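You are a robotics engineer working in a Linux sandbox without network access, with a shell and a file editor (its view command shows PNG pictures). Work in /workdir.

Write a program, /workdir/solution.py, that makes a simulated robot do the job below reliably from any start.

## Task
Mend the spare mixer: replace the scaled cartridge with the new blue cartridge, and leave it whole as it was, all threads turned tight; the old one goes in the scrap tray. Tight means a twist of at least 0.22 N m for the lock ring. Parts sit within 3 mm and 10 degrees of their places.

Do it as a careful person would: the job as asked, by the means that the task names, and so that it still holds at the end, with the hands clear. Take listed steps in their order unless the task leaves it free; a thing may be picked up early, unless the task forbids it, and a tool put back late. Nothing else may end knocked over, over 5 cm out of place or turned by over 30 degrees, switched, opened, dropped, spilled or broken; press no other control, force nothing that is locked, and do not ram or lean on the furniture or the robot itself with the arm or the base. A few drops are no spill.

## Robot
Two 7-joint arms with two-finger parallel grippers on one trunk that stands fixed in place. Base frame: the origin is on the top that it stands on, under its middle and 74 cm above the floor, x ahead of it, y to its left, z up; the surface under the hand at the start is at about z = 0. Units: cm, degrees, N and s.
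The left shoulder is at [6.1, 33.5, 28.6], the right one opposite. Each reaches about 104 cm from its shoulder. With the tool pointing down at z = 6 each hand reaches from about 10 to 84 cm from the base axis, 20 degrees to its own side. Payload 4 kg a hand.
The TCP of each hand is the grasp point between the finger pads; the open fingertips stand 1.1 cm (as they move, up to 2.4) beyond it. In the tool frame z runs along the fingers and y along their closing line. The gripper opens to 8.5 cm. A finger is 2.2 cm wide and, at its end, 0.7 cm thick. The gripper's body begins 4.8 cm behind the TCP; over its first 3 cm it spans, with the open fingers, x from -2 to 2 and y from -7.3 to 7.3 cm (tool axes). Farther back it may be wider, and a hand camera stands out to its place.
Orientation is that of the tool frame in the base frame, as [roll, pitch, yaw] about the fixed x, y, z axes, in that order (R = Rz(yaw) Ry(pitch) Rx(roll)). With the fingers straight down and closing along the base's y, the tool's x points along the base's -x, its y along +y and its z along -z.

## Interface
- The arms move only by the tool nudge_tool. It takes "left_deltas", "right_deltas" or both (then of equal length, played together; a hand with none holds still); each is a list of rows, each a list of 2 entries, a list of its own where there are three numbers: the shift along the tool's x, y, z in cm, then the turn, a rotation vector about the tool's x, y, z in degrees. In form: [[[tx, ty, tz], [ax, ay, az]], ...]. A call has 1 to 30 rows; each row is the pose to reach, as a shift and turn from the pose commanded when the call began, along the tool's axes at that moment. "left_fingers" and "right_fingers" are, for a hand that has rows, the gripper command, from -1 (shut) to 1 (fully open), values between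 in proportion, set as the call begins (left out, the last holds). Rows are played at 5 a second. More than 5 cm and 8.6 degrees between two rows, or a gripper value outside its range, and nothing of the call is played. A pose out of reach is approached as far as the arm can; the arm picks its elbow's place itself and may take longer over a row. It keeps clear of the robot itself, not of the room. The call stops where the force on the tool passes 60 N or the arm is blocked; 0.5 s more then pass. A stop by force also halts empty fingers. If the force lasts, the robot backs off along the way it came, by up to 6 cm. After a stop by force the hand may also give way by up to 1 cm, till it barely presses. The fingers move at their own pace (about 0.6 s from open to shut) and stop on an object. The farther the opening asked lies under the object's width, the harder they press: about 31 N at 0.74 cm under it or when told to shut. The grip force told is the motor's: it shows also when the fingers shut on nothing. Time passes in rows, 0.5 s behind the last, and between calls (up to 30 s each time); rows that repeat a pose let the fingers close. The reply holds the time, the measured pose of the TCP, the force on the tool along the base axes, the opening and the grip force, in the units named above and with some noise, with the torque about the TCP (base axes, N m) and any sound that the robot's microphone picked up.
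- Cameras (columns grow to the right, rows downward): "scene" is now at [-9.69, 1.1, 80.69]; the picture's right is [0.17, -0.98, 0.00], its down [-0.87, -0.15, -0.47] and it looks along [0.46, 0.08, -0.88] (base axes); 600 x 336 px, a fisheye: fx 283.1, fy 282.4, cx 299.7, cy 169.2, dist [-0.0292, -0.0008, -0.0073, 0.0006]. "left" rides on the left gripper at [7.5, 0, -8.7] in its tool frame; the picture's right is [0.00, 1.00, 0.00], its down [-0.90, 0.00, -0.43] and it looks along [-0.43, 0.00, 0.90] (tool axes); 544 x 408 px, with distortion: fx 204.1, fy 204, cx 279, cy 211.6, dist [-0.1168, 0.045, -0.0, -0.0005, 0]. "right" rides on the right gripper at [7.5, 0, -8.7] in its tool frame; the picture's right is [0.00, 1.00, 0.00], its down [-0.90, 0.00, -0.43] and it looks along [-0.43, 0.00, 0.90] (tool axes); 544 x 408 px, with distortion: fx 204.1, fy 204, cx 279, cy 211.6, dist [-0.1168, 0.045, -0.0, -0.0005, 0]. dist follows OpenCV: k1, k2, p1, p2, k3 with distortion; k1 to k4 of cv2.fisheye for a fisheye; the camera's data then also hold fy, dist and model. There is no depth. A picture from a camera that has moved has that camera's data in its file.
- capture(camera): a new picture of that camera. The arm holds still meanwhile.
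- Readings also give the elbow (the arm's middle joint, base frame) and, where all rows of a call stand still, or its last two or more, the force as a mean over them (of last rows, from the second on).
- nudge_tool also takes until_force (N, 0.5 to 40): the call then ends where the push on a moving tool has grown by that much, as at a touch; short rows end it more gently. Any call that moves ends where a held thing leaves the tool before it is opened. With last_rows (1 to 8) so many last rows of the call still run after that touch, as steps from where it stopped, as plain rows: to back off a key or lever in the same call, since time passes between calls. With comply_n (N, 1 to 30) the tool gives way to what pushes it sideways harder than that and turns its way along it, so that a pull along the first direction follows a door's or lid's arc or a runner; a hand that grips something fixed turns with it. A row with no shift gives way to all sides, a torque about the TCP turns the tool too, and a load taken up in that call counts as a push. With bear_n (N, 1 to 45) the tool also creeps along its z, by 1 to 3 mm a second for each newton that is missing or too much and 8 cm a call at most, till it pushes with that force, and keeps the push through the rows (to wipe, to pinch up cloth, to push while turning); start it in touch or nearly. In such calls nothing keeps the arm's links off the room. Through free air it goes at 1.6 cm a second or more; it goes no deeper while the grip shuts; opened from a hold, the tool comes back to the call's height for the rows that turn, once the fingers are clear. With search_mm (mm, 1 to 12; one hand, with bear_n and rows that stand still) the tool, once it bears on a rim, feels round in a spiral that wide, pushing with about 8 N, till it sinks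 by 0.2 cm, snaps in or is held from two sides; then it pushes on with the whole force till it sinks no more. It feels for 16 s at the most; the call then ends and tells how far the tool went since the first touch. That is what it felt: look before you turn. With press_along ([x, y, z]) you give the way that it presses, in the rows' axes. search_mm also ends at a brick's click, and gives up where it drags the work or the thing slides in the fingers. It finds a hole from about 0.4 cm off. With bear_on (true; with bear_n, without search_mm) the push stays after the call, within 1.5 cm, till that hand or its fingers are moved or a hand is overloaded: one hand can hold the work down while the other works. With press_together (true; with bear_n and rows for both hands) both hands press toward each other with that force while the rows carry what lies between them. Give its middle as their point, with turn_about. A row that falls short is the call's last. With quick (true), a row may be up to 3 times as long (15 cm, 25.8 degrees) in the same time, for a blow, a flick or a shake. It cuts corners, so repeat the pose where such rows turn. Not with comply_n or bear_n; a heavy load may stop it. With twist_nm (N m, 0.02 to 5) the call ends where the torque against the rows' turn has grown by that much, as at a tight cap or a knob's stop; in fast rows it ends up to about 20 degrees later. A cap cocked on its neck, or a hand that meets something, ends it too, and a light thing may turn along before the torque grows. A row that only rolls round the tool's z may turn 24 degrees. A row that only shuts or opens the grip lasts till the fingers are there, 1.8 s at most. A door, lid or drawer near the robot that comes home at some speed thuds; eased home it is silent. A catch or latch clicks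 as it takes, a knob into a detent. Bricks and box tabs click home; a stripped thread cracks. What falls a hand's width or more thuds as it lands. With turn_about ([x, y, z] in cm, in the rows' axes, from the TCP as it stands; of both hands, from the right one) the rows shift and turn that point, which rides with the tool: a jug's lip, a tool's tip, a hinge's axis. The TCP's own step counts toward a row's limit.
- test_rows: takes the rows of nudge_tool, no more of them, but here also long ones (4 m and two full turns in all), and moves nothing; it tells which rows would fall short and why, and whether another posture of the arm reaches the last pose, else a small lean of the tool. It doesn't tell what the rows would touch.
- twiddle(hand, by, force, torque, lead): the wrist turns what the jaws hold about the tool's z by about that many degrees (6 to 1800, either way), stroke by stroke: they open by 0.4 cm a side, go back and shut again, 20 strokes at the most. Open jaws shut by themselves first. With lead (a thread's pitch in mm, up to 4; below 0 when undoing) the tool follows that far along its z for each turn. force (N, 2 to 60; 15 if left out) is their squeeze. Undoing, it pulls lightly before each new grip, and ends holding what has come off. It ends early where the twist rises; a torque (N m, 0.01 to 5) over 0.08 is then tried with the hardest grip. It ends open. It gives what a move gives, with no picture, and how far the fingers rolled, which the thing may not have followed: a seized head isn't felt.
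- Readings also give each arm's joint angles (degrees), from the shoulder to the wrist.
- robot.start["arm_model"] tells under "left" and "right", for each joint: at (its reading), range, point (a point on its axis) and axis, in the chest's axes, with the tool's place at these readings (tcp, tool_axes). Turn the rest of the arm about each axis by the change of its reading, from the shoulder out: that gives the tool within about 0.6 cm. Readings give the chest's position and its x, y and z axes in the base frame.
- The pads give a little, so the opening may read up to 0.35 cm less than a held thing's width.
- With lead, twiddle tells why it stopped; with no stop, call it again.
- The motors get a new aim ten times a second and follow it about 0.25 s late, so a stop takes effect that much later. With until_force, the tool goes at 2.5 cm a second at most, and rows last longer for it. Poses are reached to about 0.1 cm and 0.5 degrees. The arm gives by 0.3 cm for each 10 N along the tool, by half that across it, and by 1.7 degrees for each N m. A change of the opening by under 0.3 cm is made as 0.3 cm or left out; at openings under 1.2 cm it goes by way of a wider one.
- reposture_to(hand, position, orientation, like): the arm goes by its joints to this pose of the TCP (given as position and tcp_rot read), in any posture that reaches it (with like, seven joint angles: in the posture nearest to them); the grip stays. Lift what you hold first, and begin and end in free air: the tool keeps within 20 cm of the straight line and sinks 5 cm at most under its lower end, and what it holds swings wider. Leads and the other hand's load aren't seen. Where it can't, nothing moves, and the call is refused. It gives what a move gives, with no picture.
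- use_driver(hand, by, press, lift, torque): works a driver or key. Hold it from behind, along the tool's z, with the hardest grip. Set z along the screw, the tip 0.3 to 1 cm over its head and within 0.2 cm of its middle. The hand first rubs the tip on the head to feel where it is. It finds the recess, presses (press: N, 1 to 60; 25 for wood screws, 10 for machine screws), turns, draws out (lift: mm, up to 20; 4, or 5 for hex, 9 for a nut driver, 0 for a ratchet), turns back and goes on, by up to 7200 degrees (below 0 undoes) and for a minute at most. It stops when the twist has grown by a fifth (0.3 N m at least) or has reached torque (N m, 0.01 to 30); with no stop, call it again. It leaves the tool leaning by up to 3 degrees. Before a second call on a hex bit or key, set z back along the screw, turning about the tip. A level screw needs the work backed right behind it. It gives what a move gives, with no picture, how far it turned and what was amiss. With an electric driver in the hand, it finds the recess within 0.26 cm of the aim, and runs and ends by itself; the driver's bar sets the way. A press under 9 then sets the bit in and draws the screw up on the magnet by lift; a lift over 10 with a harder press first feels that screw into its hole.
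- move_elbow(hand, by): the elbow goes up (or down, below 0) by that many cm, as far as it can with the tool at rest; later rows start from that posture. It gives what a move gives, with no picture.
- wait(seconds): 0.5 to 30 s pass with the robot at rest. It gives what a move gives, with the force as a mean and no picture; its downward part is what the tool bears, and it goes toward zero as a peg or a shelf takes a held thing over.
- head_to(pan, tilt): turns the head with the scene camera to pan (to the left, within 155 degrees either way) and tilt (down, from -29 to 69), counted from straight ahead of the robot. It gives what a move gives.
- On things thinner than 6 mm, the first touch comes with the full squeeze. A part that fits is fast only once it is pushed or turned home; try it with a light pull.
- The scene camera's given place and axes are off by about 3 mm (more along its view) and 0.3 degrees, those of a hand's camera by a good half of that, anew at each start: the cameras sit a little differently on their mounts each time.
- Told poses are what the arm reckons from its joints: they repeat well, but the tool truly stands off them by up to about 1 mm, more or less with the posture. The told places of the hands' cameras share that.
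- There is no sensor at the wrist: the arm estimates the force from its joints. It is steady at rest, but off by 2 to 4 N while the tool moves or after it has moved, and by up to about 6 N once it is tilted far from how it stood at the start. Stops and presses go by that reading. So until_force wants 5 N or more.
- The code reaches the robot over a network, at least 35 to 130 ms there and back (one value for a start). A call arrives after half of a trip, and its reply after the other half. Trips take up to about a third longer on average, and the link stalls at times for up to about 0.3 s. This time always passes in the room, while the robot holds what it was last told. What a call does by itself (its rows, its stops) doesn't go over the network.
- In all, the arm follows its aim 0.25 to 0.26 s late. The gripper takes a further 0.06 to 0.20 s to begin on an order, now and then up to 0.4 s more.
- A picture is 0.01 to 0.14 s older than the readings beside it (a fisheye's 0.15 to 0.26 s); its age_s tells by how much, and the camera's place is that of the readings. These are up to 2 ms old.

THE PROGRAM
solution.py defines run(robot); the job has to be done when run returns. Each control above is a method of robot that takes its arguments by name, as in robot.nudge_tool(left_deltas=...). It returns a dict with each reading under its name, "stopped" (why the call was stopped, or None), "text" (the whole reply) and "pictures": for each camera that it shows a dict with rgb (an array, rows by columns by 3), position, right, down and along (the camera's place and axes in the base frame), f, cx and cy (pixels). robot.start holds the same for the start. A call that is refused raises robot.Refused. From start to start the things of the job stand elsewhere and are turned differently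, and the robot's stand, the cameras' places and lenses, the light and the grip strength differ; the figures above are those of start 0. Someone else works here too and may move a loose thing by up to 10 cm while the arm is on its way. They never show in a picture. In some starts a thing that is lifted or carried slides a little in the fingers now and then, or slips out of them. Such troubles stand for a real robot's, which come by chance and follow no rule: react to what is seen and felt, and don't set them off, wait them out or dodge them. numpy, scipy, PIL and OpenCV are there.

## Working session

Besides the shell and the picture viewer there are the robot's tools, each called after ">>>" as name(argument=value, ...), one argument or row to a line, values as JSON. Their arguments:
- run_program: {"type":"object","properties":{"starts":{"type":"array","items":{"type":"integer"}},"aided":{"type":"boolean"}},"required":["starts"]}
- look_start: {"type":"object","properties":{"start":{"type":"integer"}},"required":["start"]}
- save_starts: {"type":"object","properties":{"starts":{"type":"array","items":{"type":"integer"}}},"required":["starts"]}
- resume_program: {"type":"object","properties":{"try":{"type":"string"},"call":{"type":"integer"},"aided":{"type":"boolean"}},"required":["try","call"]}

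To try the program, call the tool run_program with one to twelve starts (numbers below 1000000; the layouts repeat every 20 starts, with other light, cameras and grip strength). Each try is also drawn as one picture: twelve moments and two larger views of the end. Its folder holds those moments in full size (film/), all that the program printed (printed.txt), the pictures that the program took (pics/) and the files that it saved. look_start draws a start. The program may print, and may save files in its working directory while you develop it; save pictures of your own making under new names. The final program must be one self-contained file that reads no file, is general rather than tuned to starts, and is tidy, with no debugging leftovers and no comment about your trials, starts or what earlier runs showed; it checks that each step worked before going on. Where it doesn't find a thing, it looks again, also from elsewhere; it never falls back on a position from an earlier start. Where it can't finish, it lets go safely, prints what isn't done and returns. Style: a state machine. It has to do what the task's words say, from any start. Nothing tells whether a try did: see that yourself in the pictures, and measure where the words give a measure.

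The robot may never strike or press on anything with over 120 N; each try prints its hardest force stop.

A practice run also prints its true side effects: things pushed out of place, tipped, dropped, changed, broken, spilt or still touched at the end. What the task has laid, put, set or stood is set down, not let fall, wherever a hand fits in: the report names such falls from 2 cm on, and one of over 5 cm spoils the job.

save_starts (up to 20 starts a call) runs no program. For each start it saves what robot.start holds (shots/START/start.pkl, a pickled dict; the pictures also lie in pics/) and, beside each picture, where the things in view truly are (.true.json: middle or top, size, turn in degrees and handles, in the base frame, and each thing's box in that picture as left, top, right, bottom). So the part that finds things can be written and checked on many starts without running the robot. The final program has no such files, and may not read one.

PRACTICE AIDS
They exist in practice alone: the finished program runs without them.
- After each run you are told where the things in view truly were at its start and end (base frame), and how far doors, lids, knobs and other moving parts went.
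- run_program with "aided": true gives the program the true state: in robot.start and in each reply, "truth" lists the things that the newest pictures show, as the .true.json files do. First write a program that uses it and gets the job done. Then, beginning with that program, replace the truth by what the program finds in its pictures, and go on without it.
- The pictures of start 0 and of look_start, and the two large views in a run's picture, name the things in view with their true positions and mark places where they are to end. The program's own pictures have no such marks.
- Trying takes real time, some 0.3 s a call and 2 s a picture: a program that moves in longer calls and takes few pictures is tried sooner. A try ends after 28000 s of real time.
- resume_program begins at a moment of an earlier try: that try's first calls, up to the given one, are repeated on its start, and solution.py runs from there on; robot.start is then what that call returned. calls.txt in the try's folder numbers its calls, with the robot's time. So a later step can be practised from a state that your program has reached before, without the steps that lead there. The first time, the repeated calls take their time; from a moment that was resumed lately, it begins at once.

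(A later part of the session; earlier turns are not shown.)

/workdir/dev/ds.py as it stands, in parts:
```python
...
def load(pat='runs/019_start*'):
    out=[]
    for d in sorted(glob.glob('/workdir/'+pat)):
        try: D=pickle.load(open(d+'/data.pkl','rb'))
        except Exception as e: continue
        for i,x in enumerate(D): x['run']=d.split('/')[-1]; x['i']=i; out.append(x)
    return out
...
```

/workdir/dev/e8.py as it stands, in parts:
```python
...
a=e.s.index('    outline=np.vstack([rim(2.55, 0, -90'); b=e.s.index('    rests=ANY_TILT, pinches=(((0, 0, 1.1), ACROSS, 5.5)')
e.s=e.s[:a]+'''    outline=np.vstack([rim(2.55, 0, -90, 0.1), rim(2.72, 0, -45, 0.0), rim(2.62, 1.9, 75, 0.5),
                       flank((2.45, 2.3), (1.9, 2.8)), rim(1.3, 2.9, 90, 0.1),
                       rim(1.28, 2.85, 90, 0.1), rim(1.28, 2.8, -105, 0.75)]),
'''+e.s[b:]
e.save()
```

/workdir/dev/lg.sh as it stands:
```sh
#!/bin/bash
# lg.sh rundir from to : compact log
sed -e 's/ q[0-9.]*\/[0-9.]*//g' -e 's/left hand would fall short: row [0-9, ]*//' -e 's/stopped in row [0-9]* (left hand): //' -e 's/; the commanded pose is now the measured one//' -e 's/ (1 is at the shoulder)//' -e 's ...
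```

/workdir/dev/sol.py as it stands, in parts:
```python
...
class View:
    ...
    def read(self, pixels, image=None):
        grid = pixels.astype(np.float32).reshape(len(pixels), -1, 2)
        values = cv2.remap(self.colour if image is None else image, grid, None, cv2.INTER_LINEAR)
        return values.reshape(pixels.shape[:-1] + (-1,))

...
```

```bash
cd /workdir/dev; ./lg.sh 049_start11 1 90 170
```

```text
INSPECT call 0 t 348.3 dome cover
 look_into_mixer [35.05 -1.53 0. 89.33 0. 0. ] dome cover err [-0.05 -0.06] -0.7 tilt 0
RETRIEVE call 3 t 350.7 dome cover
 unreachable (row 3: joint 4 at its end; short by 3.0 cm and 0.0 degrees; another posture of the arm reach
    (+9)
 fallen handle [ 16.02 10.83 2.38 166.26 -4.23 173.87] 0.1 3.3
 unreachable (row 2: the arm would meet the robot's body; short by 9.6 cm and 20.0 degrees; no clear posture reaches the la
    (+116)
 fallen handle [ -0.29 33.54 2.03 -32.2 27.22 -19.51] -0.052 2.3
 straighten [-87.1, -31.2, -0.3, 126.0, -0.2, 85.2, 117.0] -> [41.9, 16.8, -10.0, 86.2, 2.8, 77.1, 7.8] 7.4 []
 unreachable (row 2: joint 4 at its end; short by 1.5 cm and 6.0 degrees; another posture of the arm
    (+8)
 fallen handle [ 16.14 10.79 2.48 164.89 -3.89 179.27] 0.081 3.6
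 unreachable (row 2: the arm would meet the robot's body; short by 2.9 cm and 15.0 degrees; no clear posture reaches 
    (+31)
 fallen handle [ 0.38 3.44 4.95 302.18 12.26 174.31] 0.008 3.1
 unreachable (row 2: the arm would meet the other arm; short by 3.8 cm and 35.0 degrees; another posture of the arm reaches
    (+99)
 fallen handle [ 13.33 -37.51 3.82 113.72 43.78 -21.71] -0.039 2.4
 fallen handle [ 40.07 4. 15.53 216.89 25.2 -1.48] 0.0 3.8
 search handle [ 16.02 10.83 2.38 166.26 -4.23 173.87] TRUE [[12.7, 11.8, 1.1], -15.0, 176]
 stands_ready False
 unreachable (row 4: the arm would meet the robot's body; short by 2.0 cm and 0.0 degrees; another posture of the arm reach
    (+12)
 grab handle [ 15.16 10.8 2.57 0.8 -30.3 0.3 ] [ 0.63 -0.13 -0.49] 3.4
 unreachable (row 8: the arm would meet the other arm; short by 2.6 cm and 40.0 degrees; another posture of the ar
    (+2)
 !! INHAND 605.6 mixer handle [ 0.08 0.04 -0.01] tilt 127 [19.1, -0.2, 12.4] op 3.4
 !! INHAND 611.9 mixer handle [-0.04 -0.16 0.08] tilt 88 [25.6, -3.9, 10.9] op 3.35
 touch 3.52 lowest -0.52 true-believed [ 1.23 1.28 6.64 2.75 164.36] off axis 
 !! MOVED 619.5 mixer handle [25.6, -3.9, 6.0] 115.0 -> [27.4, -4.7, 4.3] 119.0 145
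 !! MOVED 620.6 mixer handle [27.4, -4.7, 4.3] 119.0 -> [27.8, -5.9, 2.1] 116.0 176
 release [ 20.46 -5.79 6. 209.5 57.4 0.1 ]
INSPECT call 433 t 620.6 dome cover
 straighten [10.0, 27.4, -61.4, 85.2, 24.0, 81.7, -101.5] -> [42.6, 16.8, -9.1, 86.3, 2.9, 77.1, 8.0] 7.5 []
 look_into_mixer [35.06 -1.53 0. 90.13 0. 0. ] dome cover err [-0.04 -0.06] 0.1 tilt 0
RETRIEVE call 440 t 636.4 dome cover
 fallen handle [ 26.19 -2.87 3.4 295.46 -4.29 -176.62] 0.259 3.8
 search handle [ 26.19 -2.87 3.4 295.46 -4.29 -176.62] TRUE [[27.8, -5.9, 2.1], 116.0, 176]
 stands_ready False
 unreachable (row 5: joint 4 at its end; short by 0.8 cm and 5.0 degrees; another post
    (+3)
 grab handle [ 25.76 -2.48 3.57 145.6 30.4 -0.1 ] [-0.46 0.01 -0.41] 3.35
 unreachable (row 5: joint 6 at its end; short by 0.7 cm and 5.0 degrees; another post
 !! INHAND 700.3 mixer handle [ 0.02 0.08 -0.01] tilt 126 [25.8, -10.7, 16.4] op 3.35
 !! INHAND 705.0 mixer handle [-0.08 0.04 -0.02] tilt 88 [26.2, -17.4, 10.8] op 3.35
 touch 9.22 lowest 5.24 true-believed [ 0.23 -1.59 0.59 0.58 28.99] off axis 
 !! MOVED 712.9 mixer handle [26.2, -17.4, 5.8] -180.0 -> [25.7, -15.6, 1.9] 155.0 19
 release [ 24.5 -11.52 11.1 270.2 -65.3 -0.1 ]
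INSPECT call 485 t 714.0 dome cover
 straighten [90.4, 23.1, 60.8, 87.8, -20.4, 81.1, -118.8] -> [43.6, 16.8, -7.7, 86.2, 2.2, 77.2, 8.5] 9.4 []
 look_into_mixer [35.07 -1.52 0. 90.17 0. 0. ] dome cover err [-0.03 -0.05] 0.2 tilt 0
RETRIEVE call 492 t 732.1 dome cover
 fallen handle [ 22.16 -14.48 1.63 -25.05 17.02 -13.03] 0.28 3.9
 search handle [ 22.16 -14.48 1.63 -25.05 17.02 -13.03] TRUE [[25.7, -15.6, 1.9], 155.0, 19]
 measure handle [ 22.3 -14.07 1.58 -24.27 19. 0. ] err [-0.06 -0.03] 0.7 tilt 19
 stands_ready True
INSPECT call 519 t 769.5 dome cover
 look_into_mixer [35.07 -1.52 0. 90.45 0. 0. ] dome cover err [-0.03 -0.05] 0.4 tilt 0
LEAVE call 523 t 775.5 dome cover
 ## Not done: scaled cartridge, blue cartridge, lock ring, dome cover, handle not in place.
END 528 781.7 [('blue cartridge', [33.0, 21.6, 4.4], 98.0, 0), ('dome cover', [35.1, -1.5, 15.3], -90.0, 0), ('mixer handle', [25.7, -15.6, 1.9], 155.0, 19), ('scaled car
```

```bash
cd /workdir/dev; ls ../runs | grep -E "^04[01]"; ./lg.sh 040_start15 1 30 170; sed -n '68,76p' ../runs/040_start15/calls.txt;  python3 res.py 040_start15 HANDLE DOME
```

```text
040_start1
040_start10
040_start12
040_start13
040_start14
040_start15
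040_start7
040_start9
041_start15
FIND_WORK call 0 t 0.0 handle
SURVEY call 4 t 5.3 handle
 look_into_mixer [35.27 8.58 0. 89.91 0. 0. ] handle err [0.17 0.05] -0.1 tilt 0
 look_into_mixer [34.9 8.47 0. 91.62 0. 0. ] handle err [-0.2 -0.06] 1.6 tilt 0
INSPECT call 13 t 16.6 handle
 straighten [102.1, 18.5, 84.0, 100.0, -18.5, 78.6, -14.9] -> [30.7, 7.5, -8.6, 98.2, 1.1, 74.3, 20.5] 5.6 []
 look_into_mixer [35.12 8.54 0. 89.66 0. 0. ] handle err [0.02 0.01] -0.3 tilt 0
TAKE_OFF call 19 t 26.4 handle
 grab handle [35.08 8.54 19.63 89.7 0. 0.1 ] [-0.01 -0. -2.55] 3.39
PUT_AWAY call 22 t 32.6 handle
 heard 33.8 pop
 INJECT handle [-4.15 -3.82 24.24]
 heard 37.6 thud
 !! INHAND 37.6 mixer handle [11.95 -0.73 21.08] tilt 176 [30.0, -5.4, 2.1] op 4.41
 ## put_away: the handle has slipped
RECOVER call 27 t 39.2 dome cover
INSPECT call 31 t 44.5 dome cover
 look_into_mixer [35.09 8.52 0. 89.68 0. 0. ] dome cover err [-0.01 -0.01] -0.3 tilt 0
RETRIEVE call 34 t 46.9 dome cover
 fallen handle [ 30.25 -1.9 3.36 264.12 -5.04 -173.98] 0.267 4.2
 search handle [ 30.25 -1.9 3.36 264.12 -5.04 -173.98] TRUE [[30.0, -5.4, 2.1], 86.0, 176]
 stands_ready False
 unreachable (row 10: the arm would meet the other arm; short by 9.6 cm and 0.0 degrees; no clear posture reaches the last p
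 grab handle [ 30.54 -2.25 3.64 114.6 -15. -0. ] [ 0.36 0.05 -0.47] 3.36
 unreachable (row 5: joint 4 at its end; short by 7.8 cm and 42.0 degrees; no clea
 !! INHAND 111.2 mixer handle [0.04 0.07 0.05] tilt 94 [26.2, -0.4, 8.1] op 3.36
 touch 3.25 lowest -0.76 true-believed [ 1.48 0.44 6.34 2.35 153.45] off axis 
 !! MOVED 117.1 mixer handle [26.1, -0.3, 5.6] 125.0 -> [26.6, -1.5, 5.1] 122.0 90
 !! MOVED 118.3 mixer handle [26.6, -1.5, 5.1] 122.0 -> [26.4, -4.4, 2.3] 106.0 90
 release [ 19.98 -1.89 4.99 209.3 67.4 -0.3 ]
68 105.0 s test_rows
69 111.2 s nudge_tool
70 114.3 s nudge_tool
71 115.5 s nudge_tool
72 117.1 s nudge_tool
73 118.3 s nudge_tool
74 118.4 s test_rows
75 118.5 s test_rows
76 118.6 s test_rows
```

>>> resume_program(
  try="040_start15",
  call=73,
  aided=true,
)

```text
start 15: the program ran to its end; ended at 307 s after 115 calls; force stops 0; side effects: none; picture: runs/050_start15/film.png
truly, at the start (base frame, cm): blue cartridge middle [35.5, 35.0, 4.4], turned 178.0 degrees; dome cover middle [35.1, 8.5, 15.3], turned -90.0 degrees; mixer handle middle [35.1, 11.9, 18.5], turned -90.0 degrees; mixer scrap top [39.6, -9.5, 1.4], turned -90.0 degrees; spare mixer middle [35.1, 13.4, 8.1], turned -90.0 degrees; scrap tray middle [39.6, -9.5, 2.3], turned -90.0 degrees; mixer parts board middle [33.6, 11.0, 0.5], turned -90.0 degrees; mixer leaflet middle [62.2, -22.9, 13.3], turned -93.0 degrees; tidy tray middle [56.6, -4.0, 78.2], turned -90.0 degrees; tidy parts board middle [59.1, -4.0, 78.7], turned -90.0 degrees
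truly, at the end (base frame, cm): blue cartridge middle [35.5, 35.0, 4.4], turned 178.0 degrees; lock ring middle [35.1, 8.5, 14.9], turned -90.0 degrees; dome cover middle [35.1, 8.5, 15.3], turned -90.0 degrees; mixer handle middle [25.2, -3.1, 1.9], turned 113.0 degrees; scaled cartridge middle [35.1, 8.4, 15.2], turned -90.0 degrees; mixer scrap top [39.6, -9.5, 1.4], turned -90.0 degrees; spare mixer middle [35.1, 13.4, 8.1], turned -90.0 degrees; mixer parts board middle [33.6, 11.0, 0.5], turned -90.0 degrees; mixer leaflet middle [62.2, -22.9, 13.3], turned -93.0 degrees; scrap tray middle [39.6, -9.5, 2.3], turned -90.0 degrees
Not done: scaled cartridge, blue cartridge, lock ring, dome cover, handle not in place.
```

```bash
cd /workdir/dev; ./lg.sh 050_start15 1 60 170
```

```text
INSPECT call 0 t 118.3 dome cover
 look_into_mixer [35.08 8.56 0. 88.72 0. 0. ] dome cover err [-0.02 0.03] -1.3 tilt 0
RETRIEVE call 4 t 127.2 dome cover
 fallen handle [ 24.09 -1.53 2.74 285.68 6.94 -86.85] 0.268 4.0
 search handle [ 24.09 -1.53 2.74 285.68 6.94 -86.85] TRUE [[26.4, -4.4, 2.3], 106.0, 90]
 stands_ready False
 unreachable (row 7: the arm would meet the other arm; short by 0.5 cm and 37.0 degrees; another posture of th
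    (+2)
 grab handle [ 26.97 -4.86 3.73 294.4 14.9 -0. ] [-3.82 -1.26 -2.05] 0.66
 unreachable (row 3: the arm would meet the robot's body; short by 4.0 cm and 17.0 degrees; another posture of the
    (+22)
 !! INHAND 205.2 mixer handle [ 0.06 -0. -0.02] tilt 64 [27.1, -4.0, 11.0] op 0.66
 !! INHAND 211.9 mixer handle [-0.02 0.03 0.05] tilt 39 [26.0, -0.1, 11.4] op 0.66
 !! INHAND 215.2 mixer handle [ 0.06 0.01 -0.01] tilt 35 [26.7, 0.7, 9.4] op 0.66
 touch 5.82 lowest 1.64 true-believed [-0.46 1.25 3.39 -0.44 60.72] off axis 
 !! MOVED 222.8 mixer handle [26.8, 0.7, 4.7] 136.0 -> [26.9, 0.1, 4.2] 138.0 23
 !! MOVED 224.0 mixer handle [26.9, 0.1, 4.2] 138.0 -> [25.1, -0.9, 4.7] 109.0 31
 release [ 22.93 -2.94 7.75 -31.1 -29.9 59.9 ]
INSPECT call 70 t 224.0 dome cover
 !! MOVED 229.4 mixer handle [25.1, -0.9, 4.7] 109.0 -> [25.2, -3.1, 1.9] 113.0 19
 straighten [-15.1, 18.8, -70.2, 96.7, 18.0, 77.5, 153.2] -> [21.7, 8.2, -19.4, 97.6, 3.0, 74.8, 18.3] 10.1 []
 look_into_mixer [35.08 8.54 0. 89.18 0. 0. ] dome cover err [-0.02 0.01] -0.8 tilt 0
RETRIEVE call 77 t 244.2 dome cover
 fallen handle [ 24.09 0.47 1.66 294.02 17.23 15.38] 0.325 4.1
 search handle [ 24.09 0.47 1.66 294.02 17.23 15.38] TRUE [[25.2, -3.1, 1.9], 113.0, 19]
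 measure handle [ 23.8 0.3 1.58 291.15 19. 0. ] err [0.03 0.02] -1.8 tilt 19
 stands_ready True
INSPECT call 105 t 291.3 dome cover
 look_into_mixer [35.09 8.54 0. 89.41 0. 0. ] dome cover err [-0.01 0.01] -0.6 tilt 0
LEAVE call 110 t 300.4 dome cover
 ## Not done: scaled cartridge, blue cartridge, lock ring, dome cover, handle not in place.
END 115 306.8 [('blue cartridge', [35.5, 35.0, 4.4], 178.0, 0), ('dome cover', [35.1, 8.5, 15.3], -90.0, 0), ('mixer handle', [25.2, -3.1, 1.9], 113.0, 19), ('scaled cart
```

```bash
cd /workdir/dev; cp sol.py sol_v5.py; cat sol.py wrap.py > ../solution.py; python3 - <<'EOF'
import json,glob
for s in range(20):
    f=glob.glob('/workdir/shots/%d/pics/*scene*.true.json'%s)+glob.glob('/workdir/shots/%d/*scene*.true.json'%s)
    if not f: print(s,'none'); continue
    d=json.load(open(f[0]))
    d=d if isinstance(d,list) else d.get('things',d)
    print(s,[(t['name'],t.get('centre') or t.get('middle')) for t in d if t['name'] in('dome cover','blue cartridge')])
EOF
```

```text
0 [('blue cartridge', [33.1, 24.2, 4.4]), ('dome cover', [30.1, -1.5, 15.3])]
1 [('blue cartridge', [34.6, 26.5, 4.4]), ('dome cover', [35.1, -1.5, 15.3])]
2 [('blue cartridge', [33.8, 27.4, 4.4]), ('dome cover', [35.1, 3.5, 15.3])]
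3 [('blue cartridge', [34.8, 23.9, 4.4]), ('dome cover', [35.1, -1.5, 15.3])]
4 [('blue cartridge', [28.3, 18.4, 4.4]), ('dome cover', [30.1, -6.5, 15.3])]
5 [('blue cartridge', [36.4, 20.8, 4.4]), ('dome cover', [35.1, -6.5, 15.3])]
6 [('blue cartridge', [28.0, 23.4, 4.4]), ('dome cover', [30.1, -1.5, 15.3])]
7 [('blue cartridge', [34.6, 20.3, 4.4]), ('dome cover', [35.1, -6.5, 15.3])]
8 [('blue cartridge', [27.1, 34.0, 4.4]), ('dome cover', [30.1, 8.5, 15.3])]
9 [('blue cartridge', [26.0, 17.7, 4.4]), ('dome cover', [30.1, -6.5, 15.3])]
10 [('blue cartridge', [30.0, 28.0, 4.4]), ('dome cover', [30.1, 3.5, 15.3])]
11 [('blue cartridge', [33.0, 21.6, 4.4]), ('dome cover', [35.1, -1.5, 15.3])]
12 [('blue cartridge', [33.8, 22.9, 4.4]), ('dome cover', [35.1, -6.5, 15.3])]
13 [('blue cartridge', [30.0, 28.3, 4.4]), ('dome cover', [35.1, -1.5, 15.3])]
14 [('blue cartridge', [31.4, 18.3, 4.4]), ('dome cover', [30.1, -6.5, 15.3])]
15 [('blue cartridge', [35.5, 35.0, 4.4]), ('dome cover', [35.1, 8.5, 15.3])]
16 [('blue cartridge', [35.3, 21.2, 4.4]), ('dome cover', [35.1, -6.5, 15.3])]
17 [('blue cartridge', [28.3, 22.9, 4.4]), ('dome cover', [30.1, -6.5, 15.3])]
18 [('blue cartridge', [25.2, 15.7, 4.4]), ('dome cover', [30.1, -6.5, 15.3])]
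19 [('blue cartridge', [37.0, 25.5, 4.4]), ('dome cover', [35.1, -1.5, 15.3])]
```

>>> run_program(
  starts=[108,110,115,118,104,113,102,119],
  aided=true,
)

```text
start 108: the program ran to its end; ended at 548 s after 312 calls; force stops 0; side effects: none; picture: runs/051_start108/film.png
truly, at the start (base frame, cm): blue cartridge middle [27.1, 34.0, 4.4], turned 1.0 degrees; dome cover middle [30.1, 8.5, 15.3], turned -90.0 degrees; mixer handle middle [30.1, 11.9, 18.5], turned -90.0 degrees; mixer scrap top [34.6, -9.5, 1.4], turned -90.0 degrees; spare mixer middle [30.1, 13.4, 8.1], turned -90.0 degrees; scrap tray middle [34.6, -9.5, 2.3], turned -90.0 degrees; mixer leaflet middle [54.9, -13.5, 13.3], turned -90.0 degrees; mixer parts board middle [28.6, 11.0, 0.5], turned -90.0 degrees
truly, at the end (base frame, cm): dome cover middle [30.1, 8.5, 15.3], turned -89.0 degrees; mixer handle middle [30.1, 11.8, 18.5], turned -91.0 degrees; scaled cartridge middle [34.7, -9.7, 4.8], turned -90.0 degrees; mixer scrap top [34.6, -9.5, 1.4], turned -90.0 degrees; spare mixer middle [30.1, 13.3, 8.1], turned -90.0 degrees; mixer parts board middle [28.6, 11.0, 0.5], turned -90.0 degrees; mixer leaflet middle [54.9, -13.5, 13.3], turned -90.0 degrees; scrap tray middle [34.6, -9.5, 2.3], turned -90.0 degrees
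The mixer is mended.

start 110: the program ran to its end; ended at 588 s after 334 calls; force stops 0; side effects: none; picture: runs/051_start110/film.png
truly, at the start (base frame, cm): blue cartridge middle [30.0, 28.0, 4.4], turned -21.0 degrees; dome cover middle [30.1, 3.5, 15.3], turned -90.0 degrees; mixer handle middle [30.1, 6.9, 18.5], turned -90.0 degrees; mixer scrap top [34.6, -14.5, 1.4], turned -90.0 degrees; mixer leaflet middle [56.1, -14.1, 13.3], turned -96.0 degrees; scrap tray middle [34.6, -14.5, 2.3], turned -90.0 degrees; spare mixer middle [30.1, 8.4, 8.1], turned -90.0 degrees; mixer parts board middle [28.6, 6.0, 0.5], turned -90.0 degrees
truly, at the end (base frame, cm): dome cover middle [30.1, 3.5, 15.3], turned -89.0 degrees; mixer handle middle [30.1, 6.9, 18.5], turned -91.0 degrees; scaled cartridge middle [34.6, -14.2, 3.3], turned -180.0 degrees; mixer scrap top [34.7, -14.7, 1.4], turned -90.0 degrees; spare mixer middle [30.1, 8.4, 8.1], turned -90.0 degrees; mixer parts board middle [28.6, 6.0, 0.5], turned -90.0 degrees; scrap tray middle [34.7, -14.7, 2.3], turned -90.0 degrees; mixer leaflet middle [56.1, -14.1, 13.3], turned -96.0 degrees
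put_away: the scaled cartridge has slipped
The mixer is mended.

start 115: the program ran to its end; ended at 525 s after 310 calls; force stops 0; side effects: none; picture: runs/051_start115/film.png
truly, at the start (base frame, cm): blue cartridge middle [35.4, 35.0, 4.4], turned 178.0 degrees; dome cover middle [35.1, 8.5, 15.3], turned -90.0 degrees; mixer handle middle [35.1, 11.9, 18.5], turned -90.0 degrees; mixer scrap top [39.6, -9.5, 1.4], turned -90.0 degrees; spare mixer middle [35.1, 13.4, 8.1], turned -90.0 degrees; scrap tray middle [39.6, -9.5, 2.3], turned -90.0 degrees; mixer parts board middle [33.6, 11.0, 0.5], turned -90.0 degrees; mixer leaflet middle [62.2, -22.8, 13.3], turned -93.0 degrees
truly, at the end (base frame, cm): dome cover middle [35.1, 8.5, 15.3], turned -90.0 degrees; mixer handle middle [34.9, 11.8, 18.5], turned -86.0 degrees; scaled cartridge middle [39.7, -9.7, 4.8], turned -90.0 degrees; mixer scrap top [39.6, -9.5, 1.4], turned -90.0 degrees; spare mixer middle [35.0, 13.3, 8.1], turned -89.0 degrees; mixer parts board middle [33.6, 11.0, 0.5], turned -90.0 degrees; mixer leaflet middle [62.2, -22.8, 13.3], turned -93.0 degrees; scrap tray middle [39.6, -9.5, 2.3], turned -90.0 degrees
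The mixer is mended.

start 118: the program ran to its end; ended at 498 s after 290 calls; force stops 0; side effects: none; picture: runs/051_start118/film.png
truly, at the start (base frame, cm): blue cartridge middle [25.2, 15.7, 4.4], turned -150.0 degrees; dome cover middle [30.1, -6.5, 15.3], turned -90.0 degrees; mixer handle middle [30.1, -3.1, 18.5], turned -90.0 degrees; mixer scrap top [34.6, -24.5, 1.4], turned -90.0 degrees; scrap tray middle [34.6, -24.5, 2.3], turned -90.0 degrees; mixer leaflet middle [55.3, -38.5, 13.3], turned -85.0 degrees; spare mixer middle [30.1, -1.6, 8.1], turned -90.0 degrees; mixer parts board middle [28.6, -4.0, 0.5], turned -90.0 degrees
truly, at the end (base frame, cm): dome cover middle [30.0, -6.5, 15.3], turned -90.0 degrees; mixer handle middle [30.1, -3.1, 18.5], turned -90.0 degrees; scaled cartridge middle [34.5, -24.6, 4.8], turned -90.0 degrees; mixer scrap top [34.6, -24.5, 1.4], turned -90.0 degrees; spare mixer middle [30.0, -1.7, 8.1], turned -90.0 degrees; mixer parts board middle [28.6, -4.0, 0.5], turned -90.0 degrees; mixer leaflet middle [55.3, -38.5, 13.3], turned -85.0 degrees; scrap tray middle [34.6, -24.5, 2.3], turned -90.0 degrees
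The mixer is mended.

start 104: the program ran to its end; ended at 526 s after 303 calls; force stops 0; side effects: none; picture: runs/051_start104/film.png
truly, at the start (base frame, cm): blue cartridge middle [28.3, 18.4, 4.4], turned 142.0 degrees; dome cover middle [30.1, -6.5, 15.3], turned -90.0 degrees; mixer handle middle [30.1, -3.1, 18.5], turned -90.0 degrees; mixer scrap top [34.6, -24.5, 1.4], turned -90.0 degrees; mixer leaflet middle [56.2, -25.6, 13.3], turned -95.0 degrees; scrap tray middle [34.6, -24.5, 2.3], turned -90.0 degrees; spare mixer middle [30.1, -1.6, 8.1], turned -90.0 degrees; mixer parts board middle [28.6, -4.0, 0.5], turned -90.0 degrees
truly, at the end (base frame, cm): dome cover middle [30.0, -6.6, 15.3], turned -90.0 degrees; mixer handle middle [30.1, -3.2, 18.5], turned -91.0 degrees; scaled cartridge middle [34.6, -24.7, 4.8], turned -91.0 degrees; mixer scrap top [34.6, -24.5, 1.4], turned -90.0 degrees; spare mixer middle [30.0, -1.7, 8.1], turned -90.0 degrees; mixer parts board middle [28.6, -4.0, 0.5], turned -90.0 degrees; scrap tray middle [34.6, -24.5, 2.3], turned -90.0 degrees; mixer leaflet middle [56.2, -25.6, 13.3], turned -95.0 degrees
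The mixer is mended.

start 113: the program ran to its end; ended at 499 s after 289 calls; force stops 0; side effects: none; picture: runs/051_start113/film.png
truly, at the start (base frame, cm): blue cartridge middle [30.0, 28.3, 4.4], turned 145.0 degrees; dome cover middle [35.1, -1.5, 15.3], turned -90.0 degrees; mixer handle middle [35.1, 1.9, 18.5], turned -90.0 degrees; mixer scrap top [39.6, -19.5, 1.4], turned -90.0 degrees; scrap tray middle [39.6, -19.5, 2.3], turned -90.0 degrees; mixer leaflet middle [59.5, -34.1, 13.3], turned -88.0 degrees; spare mixer middle [35.1, 3.4, 8.1], turned -90.0 degrees; square flask middle [54.6, 6.0, 83.0], turned -84.0 degrees; mixer parts board middle [33.6, 1.0, 0.5], turned -90.0 degrees; tidy parts board middle [59.1, -14.0, 78.7], turned -90.0 degrees; tidy tray middle [56.6, -14.0, 78.2], turned -90.0 degrees
truly, at the end (base frame, cm): dome cover middle [35.1, -1.6, 15.3], turned -90.0 degrees; mixer handle middle [35.1, 1.8, 18.5], turned -91.0 degrees; scaled cartridge middle [39.7, -19.6, 4.8], turned -89.0 degrees; mixer scrap top [39.6, -19.5, 1.4], turned -90.0 degrees; spare mixer middle [35.1, 3.3, 8.1], turned -90.0 degrees; mixer parts board middle [33.6, 1.0, 0.5], turned -90.0 degrees; mixer leaflet middle [59.5, -34.1, 13.3], turned -88.0 degrees; scrap tray middle [39.6, -19.5, 2.3], turned -90.0 degrees
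The mixer is mended.

start 102: the program ran to its end; ended at 509 s after 298 calls; force stops 0; side effects: none; picture: runs/051_start102/film.png
truly, at the start (base frame, cm): blue cartridge middle [33.8, 27.4, 4.4], turned 116.0 degrees; dome cover middle [35.1, 3.5, 15.3], turned -90.0 degrees; mixer handle middle [35.1, 6.9, 18.5], turned -90.0 degrees; mixer scrap top [39.6, -14.5, 1.4], turned -90.0 degrees; spare mixer middle [35.1, 8.4, 8.1], turned -90.0 degrees; scrap tray middle [39.6, -14.5, 2.3], turned -90.0 degrees; mixer parts board middle [33.6, 6.0, 0.5], turned -90.0 degrees; tidy tray middle [56.6, -9.0, 78.2], turned -90.0 degrees; mixer leaflet middle [62.1, -25.9, 13.3], turned -88.0 degrees; tidy parts board middle [59.1, -9.0, 78.7], turned -90.0 degrees
truly, at the end (base frame, cm): dome cover middle [35.1, 3.5, 15.3], turned -90.0 degrees; mixer handle middle [35.1, 6.9, 18.5], turned -90.0 degrees; scaled cartridge middle [39.6, -14.8, 4.8], turned -90.0 degrees; mixer scrap top [39.6, -14.5, 1.4], turned -90.0 degrees; spare mixer middle [35.1, 8.4, 8.1], turned -90.0 degrees; mixer parts board middle [33.6, 6.0, 0.5], turned -90.0 degrees; mixer leaflet middle [62.1, -25.9, 13.3], turned -88.0 degrees; scrap tray middle [39.6, -14.5, 2.3], turned -90.0 degrees
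The mixer is mended.

start 119: the program ran to its end; ended at 524 s after 295 calls; force stops 0; side effects: none; picture: runs/051_start119/film.png
truly, at the start (base frame, cm): blue cartridge middle [37.0, 25.5, 4.4], turned -17.0 degrees; dome cover middle [35.1, -1.5, 15.3], turned -90.0 degrees; mixer handle middle [35.1, 1.9, 18.5], turned -90.0 degrees; mixer scrap top [39.6, -19.5, 1.4], turned -90.0 degrees; tidy tray middle [56.6, -14.0, 78.2], turned -90.0 degrees; tidy parts board middle [59.1, -14.0, 78.7], turned -90.0 degrees; spare mixer middle [35.1, 3.4, 8.1], turned -90.0 degrees; scrap tray middle [39.6, -19.5, 2.3], turned -90.0 degrees; sponge cradle middle [53.1, -34.0, 79.1], turned -95.0 degrees; square flask middle [54.6, 6.0, 83.0], turned -84.0 degrees
truly, at the end (base frame, cm): dome cover middle [35.1, -1.5, 15.3], turned -91.0 degrees; mixer handle middle [35.2, 1.9, 18.5], turned -91.0 degrees; scaled cartridge middle [39.6, -19.7, 4.8], turned -90.0 degrees; mixer scrap top [39.6, -19.5, 1.4], turned -90.0 degrees; spare mixer middle [35.1, 3.3, 8.1], turned -90.0 degrees; mixer parts board middle [33.6, 1.0, 0.5], turned -90.0 degrees; mixer leaflet middle [61.1, -27.1, 13.3], turned -90.0 degrees; scrap tray middle [39.6, -19.5, 2.3], turned -90.0 degrees
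The mixer is mended.
```

```bash
cd /workdir/dev; python3 sm.py 051; ./lg.sh 051_start115 1 140 150 | grep -v "roll" | head -110
```

```text
== 051_start102 END 298 508.9 [(
== 051_start104 END 303 526.3 [(
== 051_start108 END 312 548.3 [(
== 051_start110 END 334 587.8 [(
   PUT_AWAY@116 !! STOP 119 225.6 [33.83, -11.1, 25.56] row 10 : the held thing left the tool
   PUT_AWAY@116 !! INHAND 225.6 scaled cartridge [-5.6  -5.29 18.82] tilt 90 [39.2, -5.5, 2.8] op 0.0
   PUT_AWAY@116 ## put_away: the scaled cartridge has slipped
   RECOVER@119 !! INHAND 227.2 scaled cartridge [-2.91 -0.56 -0.08] tilt 90 [39.8, -2.6, 2.9] op 0.0
   RETRIEVE@128 !! MOVED 300.6 scaled cartridge [34.7, -14.2, 3.3] 175.0 -> [34.6, -14.2, 3.3] -180.0 90
   PUT_ON@171 !! INHAND 338.2 blue cartridge [ 0.01 -0.01  0.29] tilt 1 [30.1, 3.4, 15.2] op 0.88
   PUT_ON@171 touch 20.29 lowest 18.34 true-believed [ 0.02 -0.02 -1.1  -0.2   1.2 ] off axis [0.   0.06]
== 051_start113 END 289 499.3 [(
== 051_start115 END 310 524.8 [(
   PUT_ON@270 !! MOVED 482.4 mixer handle [24.9, 3.6, 1.9] -88.0 -> [24.9, 3.6, 2.0] -85.0 15
   PUT_ON@270 touch 21.42 lowest 18.91 true-believed [-0.01 -0.03  0.35  3.7   4.  ] off axis [-0.04  0.09]
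   PUT_ON@270 !! INHAND 500.6 mixer handle [-0.02  0.05  0.13] tilt 2 [34.8, 11.8, 18.8] op 3.4
   PUT_ON@270 !! MOVED 503.1 mixer handle [34.8, 11.8, 18.8] -86.0 -> [34.8, 11.9, 18.5] -86.0 2
== 051_start118 END 290 498.2 [(
   PUT_ON@256 !! MOVED 476.8 mixer handle [30.2, -3.1, 18.9] -92.0 -> [30.1, -3.0, 18.4] -90.0 5
== 051_start119 END 295 524.1 [(
FIND_WORK call 0 t 0.0 handle
SURVEY call 4 t 4.9 handle
 look_into_mixer [34.94 8.76 0. 90.87 0. 0. ] handle err [-0.16 0.23] 0.9 tilt 0
 look_into_mixer [35.37 8.32 0. 90.31 0. 0. ] handle err [ 0.27 -0.21] 0.3 tilt 0
INSPECT call 16 t 17.1 handle
 straighten [104.3, 23.6, 93.2, 100.8, -24.2, 81.7, -7.1] -> [30.6, 6.9, -8.9, 98.6, 1.3, 74.8, 20.1] 6.0 []
 look_into_mixer [35.13 8.54 0. 92.34 0. 0. ] handle err [0.03 0.01] 2.3 tilt 0
TAKE_OFF call 22 t 27.4 handle
 touch 21.63 lowest 20.83
 feel handle 0.0
 heard 40.9 pop
 grab handle [35.11 8.52 19.62 91.9 0.1 0.4 ] [ 0.03 0. -2.59] 3.4
PUT_AWAY call 30 t 40.9 handle
 touch 3.62 lowest -0.41 true-believed [ 0.05 -0.09 0.02 -1.6 0.3 ] off axis 
 !! MOVED 54.1 mixer handle [24.8, 3.2, 2.5] -89.0 -> [24.9, 3.6, 1.9] -88.0 19
 release [24.75 -0.14 8.08 92.5 -0.1 -0.2 ]
INSPECT call 37 t 55.3 dome cover
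 look_into_mixer [35.1 8.55 0. 90.69 0. 0. ] dome cover err [0. 0.02] 0.7 tilt 0
TAKE_OFF call 41 t 59.2 dome cover
 touch 19.02 lowest 18.25
 feel dome cover 0.0
 heard 75.5 pop
 grab dome cover [35.1 8.58 16.31 90.7 0.2 -0.1 ] [-0.03 -0. -2.45] 5.51
PUT_AWAY call 51 t 75.5 dome cover
 touch 3.47 lowest -0.55 true-believed [-0.02 -0.08 0.03 -0.7 0. ] off axis 
 release [25.73 -6.51 8.02 90.7 0.1 -0.2 ]
INSPECT call 58 t 90.9 lock ring
 look_into_mixer [35.11 8.5 0. 89.56 0. 0. ] lock ring err [ 0.01 -0.03] -0.4 tilt 0
UNSCREW call 62 t 95.2 lock ring
 touch 18.09 lowest 17.3
 feel lock ring 0.0
 !! MOVED 175.0 lock ring [35.1, 8.5, 15.5] 31.0 -> [35.1, 8.6, 16.9] 30.0 1
PUT_AWAY call 100 t 175.0 lock ring
 touch 3.31 lowest -0.75 true-believed [ -0.01 0.07 -0.02 -44.7 0. ] off axis 
 release [ 41.61 27.9 7.81 269.7 -0.2 0. ]
INSPECT call 107 t 191.0 blue cartridge
 look_into_mixer [35.11 8.55 0. 89.56 0. 0. ] scaled cartridge err [0.01 0.12] -0.4 tilt 0
TAKE_OFF call 111 t 198.5 scaled cartridge
 touch 20.93 lowest 20.1
 feel scaled cartridge 0.0
 grab scaled cartridge [35.07 8.52 19.14 89.4 0. 0. ] [ 0.03 -0. -7.39] 0.92
PUT_AWAY call 122 t 217.4 scaled cartridge
 touch 8.71 lowest 4.79 true-believed [-0.04 -0.1 0.08 0.6 0. ] off axis 
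 release [39.71 -9.43 13.25 89.4 0. 0. ]
INSPECT call 129 t 232.4 None
 look_into_mixer [35.12 8.54 0. 89.68 0. 0. ] None err [0.02 0.11] -0.3 tilt 0
SCRAP call 132 t 235.7 None
INSPECT call 135 t 238.3 None
 look_into_mixer [35.11 8.52 0. 90.53 0. 0. ] None err [0.01 0.09] 0.5 tilt 0
PUT_ON call 138 t 241.0 None
 measure blue cartridge [35.58 35.09 1. -1.03 0. 0. ] err [0.03 0.1 ] 1.0 tilt 0
 still_there True
 still_there True
 grab blue cartridge [35.5 35.08 8.41 88.7 -0.1 -0. ] [ 0.02 0. -7.42] 0.89
 touch 19.2 lowest 18.37 true-believed [ 0.04 0.02 0.02 -0.4 0. ] off axis [0. 0.12]
 release [ 35.13 8.52 23.73 180.4 0.1 0.1 ]
INSPECT call 158 t 270.4 None
 look_into_mixer [35.11 8.56 0. 89.52 0. 0. ] blue cartridge err [0.01 0.13] -0.5 tilt 0
PRESS_HOME call 161 t 274.5 blue cartridge
 touch 20.96 lowest 20.1
 feel blue cartridge 0.0
INSPECT call 167 t 287.0 blue cartridge
 look_into_mixer [35.1 8.52 0. 89.84 0. 0. ] blue cartridge err [0. 0.09] -0.2 tilt 0
PUT_ON call 170 t 288.6 blue cartridge
 measure lock ring [ 41.63 27.95 1. -90.44 0. 0. ] err [0.03 0.05] 44.6 tilt 0
 still_there True
 still_there True
 grab lock ring [ 41.61 27.95 3.24 179.7 0. 0.2 ] [-0.03 -0. -2.25] 4.88
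 touch 16.81 lowest 15.55 true-believed [-0.06 -0.01 -0.01 45.3 -0.4 ] off axis [0. 0.07]
 release [ 35.03 8.46 21.32 179.7 0.4 -0.3 ]
INSPECT call 189 t 318.9 blue cartridge
 straighten [92.4, 9.7, 64.1, 100.5, -9.2, 75.6, -26.1] -> [32.6, 6.7, -6.5, 98.9, 0.7, 74.5, 20.8] 5.1 []
 look_into_mixer [35.08 8.52 0. 90.52 0. 0. ] lock ring err [-0.02 0.09] 0.5 tilt 0
TIGHTEN call 195 t 328.0 lock ring
 touch 16.78 lowest 15.8
 !! STOP 224 403.8 [35.11, 8.48, 16.36] the torque grew by the amount asked
 !! STOP 225 404.9 [35.11, 8.48, 16.35] the torque grew by the amount asked
 !! STOP 226 405.8 [35.11, 8.47, 16.32] the torque grew by the amount asked
 release [35.13 8.54 20.9 85.8 -0.1 -0.2 ]
 touch 18.13 lowest 17.3
 feel lock ring 0.0
INSPECT call 234 t 419.0 lock ring
 straighten [105.1, 22.7, 92.4, 101.0, -23.0, 80.8, 80.8] -> [29.4, 6.7, -10.3, 99.0, 1.3, 74.4, 20.2] 6.0 []
 look_into_mixer [35.07 8.5 0. 90.28 0. 0. ] lock ring err [-0.02 0.07] -0.7 tilt 0
PUT_ON call 240 t 429.1 lock ring
 measure dome cover [25.73 -6.53 1. 90.69 0. 0. ] err [0.03 0.07] 0.7 tilt 0
 still_there True
 still_there True
 grab dome cover [ 25.71 -6.55 3.53 119.9 0.3 0.1 ] [ 0. 0. -2.51] 5.48
 touch 16.45 lowest 15.56 true-believed [ 0.02 0. 0.01 -29.9 -0.4 ] off axis [0.02 0.07]
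 release [ 35. 8.58 20.97 119.9 0.4 -0.1 ]
INSPECT call 258 t 456.0 lock ring
 look_into_mixer [35.08 8.52 0. 90.21 0. 0. ] dome cover err [-0.01 0.09] -0.8 tilt 0
PRESS_HOME call 261 t 458.1 dome cover
 touch 19.14 lowest 18.25
 heard 468.5 snap
 feel dome cover 0.0
INSPECT call 267 t 470.0 dome cover
 look_into_mixer [35.09 8.51 0. 90.41 0. 0. ] dome cover err [0. 0.08] -0.6 tilt 0
PUT_ON call 270 t 471.7 dome cover
 measure handle [25.12 -0.07 1.58 91.55 19. 0. ] err [0.09 0. ] -0.4 tilt 19
 still_there True
 still_there True
 !! MOVED 482.4 mixer handle [24.9, 3.6, 1.9] -88.0 -> [24.9, 3.6, 2.0] -85.0 15
 grab handle [25.2 0.73 4.09 91.5 18.8 0. ] [ 0.01 0. -2.66] 3.43
 touch 21.42 lowest 18.91 true-believed [-0.01 -0.03 0.35 3.7 4. ] off axis [-0.04 0.09]
 !! INHAND 500.6 mixer handle [-0.02 0.05 0.13] tilt 2 [34.8, 11.8, 18.8] op 3.4
 touch 19.97 lowest 18.91 true-believed [-0.03 0.01 0.17 3.8 2.1 ] off axis [-0.05 -0.06]
 !! MOVED 503.1 mixer handle [34.8, 11.8, 18.8] -86.0 -> [34.8, 11.9, 18.5] -86.0 2
 release [35.03 8.37 24.42 90.2 -0.1 0.2 ]
```

```bash
cd /workdir/dev; awk 'length>100 {print NR": "length}' sol.py | wc -l; awk 'length>110 {print NR": "length}' sol.py | wc -l; awk 'length>100 {print NR": "$0}' sol.py; python3 -m pyflakes sol.py 2>&1 | head; python3 - <<'EOF'
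import ast,collections,re
src=open('sol.py').read()
t=ast.parse(src)
names=collections.Counter(re.findall(r'\w+',src))
defs=set()
for n in ast.walk(t):
    if isinstance(n,(ast.FunctionDef,ast.ClassDef)): defs.add(n.name)
    if isinstance(n,ast.Name) and isinstance(n.ctx,ast.Store): defs.add(n.id)
    if isinstance(n,ast.Attribute) and isinstance(n.ctx,ast.Store): defs.add(n.attr)
    if isinstance(n,ast.alias): defs.add(n.name)
print([d for d in defs if names[d]<2])
top={n.name for n in t.body if isinstance(n,(ast.FunctionDef,ast.ClassDef))}|{a.name for n in t.body if isinstance(n,ast.ImportFrom) for a in n.names}
for f in ast.walk(t):
    if isinstance(f,ast.FunctionDef):
        loc={n.id for n in ast.walk(f) if isinstance(n,ast.Name) and isinstance(n.ctx,ast.Store)}|{a.arg for a in f.args.args}
        if loc&top: print(f.name,loc&top)
        used={n.id for n in ast.walk(f) if isinstance(n,ast.Name) and isinstance(n.ctx,ast.Load)}
        if loc-used-{'_','self'}: print('unused',f.name,loc-used-{'_','self'})
EOF
```

```text
34
1
143:     """The side of a cone between two circles, each as (radius, z). It shows where sight grazes it."""
271:         *(ridge((8.4, -0.75, 2.6 + 0.3 * z), (8.4, 0.75, 2.6 + 0.3 * z), (1, 0, z)) for z in (-1, 1))]),
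296: TOO_NEAR = Box(make_pose((6.1, 33.5)), rounding=27.0)   # round the shoulder, where the arm is cramped
399:             near = [cv2.GaussianBlur(cv2.dilate(edge, disc), (0, 0), 0.5 + 0.6 * reach) for edge in edges]
408:         origin = (self.position + self.axes[2] * (z - self.position[Z]) / self.axes[2, Z])[:2] - reach
411:         plan = np.uint8(self.read(self.project(np.dstack([xs, ys, 0 * xs + z])), mask)[..., 0] > 0.5)
440:         """Shift and turn a model onto the picture. Gives its pose and the share of it that shows."""
452:             nudged = [self.project(place(pose + 0.01 * unit, model[:, :3])) for unit in np.eye(6)[:4]]
459:         moves = np.stack(np.meshgrid(shifts, shifts, 0, np.arange(-turn, turn + 1)), -1).reshape(-1, 4)
471:             seen = offsets[best] + step / 2 * (before - after) / np.minimum(before - 2 * top + after, -1e-6)
551:                 warmth = view.colour_at(place(pose, np.dstack([along, across, 0 * along + 13])))[..., WARMTH]
602:         column, row = np.rint(ends.mean(1)).clip(0, np.subtract(edges.shape[:0:-1], 1)).astype(int).T
713:         return self.play([[[0, 0, -pitch * turn / 360], [0, 0, -turn]] for turn in turns], **options)
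759:         middle = make_pose((foot + head) / 2, (foot[Z] + head[Z] + height) / 2, bearing(head - foot))
821:             cost = lean if lean < self.part.steady else 3 * abs(lean - 90) + 100 * (self.part is not OLD)
822:             choices.append((cost + 20 * fall + 4 * middle + 0.05 * abs(tilt), raised(hand, rest + fall)))
862:         print(f"Not done: {', '.join(missing)} not in place." if missing else "The mixer is mended.")
901:         error = np.linalg.lstsq((first_axes - second_axes)[:2, :2], (second - first)[:2], rcond=None)[0]
1068:         return Box(make_pose(middle, BLOCK_TOP, self.mixer[YAW]), (9.3, 5.5), depth=BLOCK_TOP - BOARD_TOP)
1072:         tops = {DOME.seat: self.body(), BLOCK_TOP: self.block(), TRAY_FLOOR: self.tray, BOARD_TOP: self.board}
1095:             middle = make_pose(place(self.tray.pose, (0.96 * x, 0.96 * y, 0)), TRAY_RIM, self.tray.pose[YAW])
1100:         return np.vstack([hand_balls(opening), self.held.balls]) if self.held else hand_balls(opening)
1111:         """A picture from straight above a place, at about this height and yaw, if that is in reach."""
1129:         return read_fallen(views, part, near, hidden, self.ground, rise) if views[1:] else (near, 0.0)
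1245:         return [pose for pose, last in zip(goals, [start] + corners) if np.abs(pose - last).max() > 0.01]
1395:         """Poses of the hand on a part that lies anyhow, with their costs and the widths between the pads."""
1401:                 ground = self.ground(centre + np.outer((-1, 0, 1), way) * (width / 2 + 1)).max() + 0.1
1403:                 approach = [hand, backed(hand, 2.5), *(raised(backed(hand, 5), by) for by in (0, 3, 6, 9))]
1404:                 room = min(clearance(approach, balls, boxes), clearance([hand], hand_balls(width), boxes) + 0.2)
1427:         """Draw a part that the fingers cannot get round into the open, with their tips on its top."""
1438:             return 0.3 * max(self.board.outside(pose + pull), -5) + 0.1 * apart(pull, (0, 0)) - sum(room)
1459:         spots = place(self.board.pose, np.mgrid[-length:length:1.5, -width:width:1.0, 0:1].reshape(3, -1).T)
1465:         yaws.sort(key=lambda yaw: 4 * abs(wrap(2 * (yaw - self.mixer[YAW]))) + abs(yaw - self.arm.pose[YAW]))
1470:             yield from islice((hand for hand in hands if self.has_room(hand, choice is in_tray)), 0, 12, 6)
python3.13: No module named pyflakes
['ROLL', 'numpy']
arc {'count'}
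line {'count'}
strokes {'count'}
ridge {'count'}
rim {'count'}
corners {'rim'}
```

```bash
cd /workdir/runs; grep -H "MOVED" */log.txt | grep -E "blue cartridge|scrap tray|spare mixer" | sed -e 's/ q[0-9.]*\/[0-9.]*//g' | python3 -c "
import sys,re,numpy as np
for l in sys.stdin:
    m=re.findall(r'\[([-\d., ]+)\]',l)
    a,b=[np.array(eval(x)) for x in m[:2]]
    if np.linalg.norm(a-b)>2 and abs(a[2]-b[2])<0.3: print(l.strip()[:170])
" | head -30
```

```text
024_start7/log.txt:   !! MOVED 225.0 blue cartridge [35.4, 21.3, 4.4] 51.0 -> [43.8, 17.4, 4.4] 51.0 0
024_start9/log.txt:   !! MOVED 179.0 blue cartridge [26.0, 17.7, 4.4] 86.0 -> [24.3, 20.1, 4.4] 87.0 0
024_start9/log.txt:   !! MOVED 179.0 spare mixer [29.9, -1.4, 8.1] -85.0 -> [28.8, 1.5, 8.1] -77.0 0
024_start9/log.txt:   !! MOVED 179.0 scrap tray [34.6, -24.5, 2.3] -90.0 -> [33.2, -22.1, 2.3] -90.0 0
024_start9/log.txt:   !! MOVED 187.2 blue cartridge [24.3, 20.1, 4.4] 87.0 -> [27.4, 19.1, 4.4] 88.0 0
024_start9/log.txt:   !! MOVED 187.2 scrap tray [33.3, -22.1, 2.3] -90.0 -> [37.3, -22.9, 2.3] -88.0 0
027_start39/log.txt:   !! MOVED 205.2 blue cartridge [37.0, 25.5, 4.4] -17.0 -> [43.2, 23.2, 4.4] -9.0 0
029_start0/log.txt:   !! MOVED 402.1 blue cartridge [33.0, 24.2, 4.4] 158.0 -> [24.2, 24.3, 4.4] 158.0 0
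030_start5/log.txt:   !! MOVED 461.7 blue cartridge [43.1, 20.8, 2.7] 25.0 -> [39.7, 19.3, 2.9] -155.0 90
042_start9/log.txt:   !! MOVED 344.7 blue cartridge [26.0, 17.8, 4.4] 86.0 -> [33.0, 11.6, 4.4] 85.0 0
```

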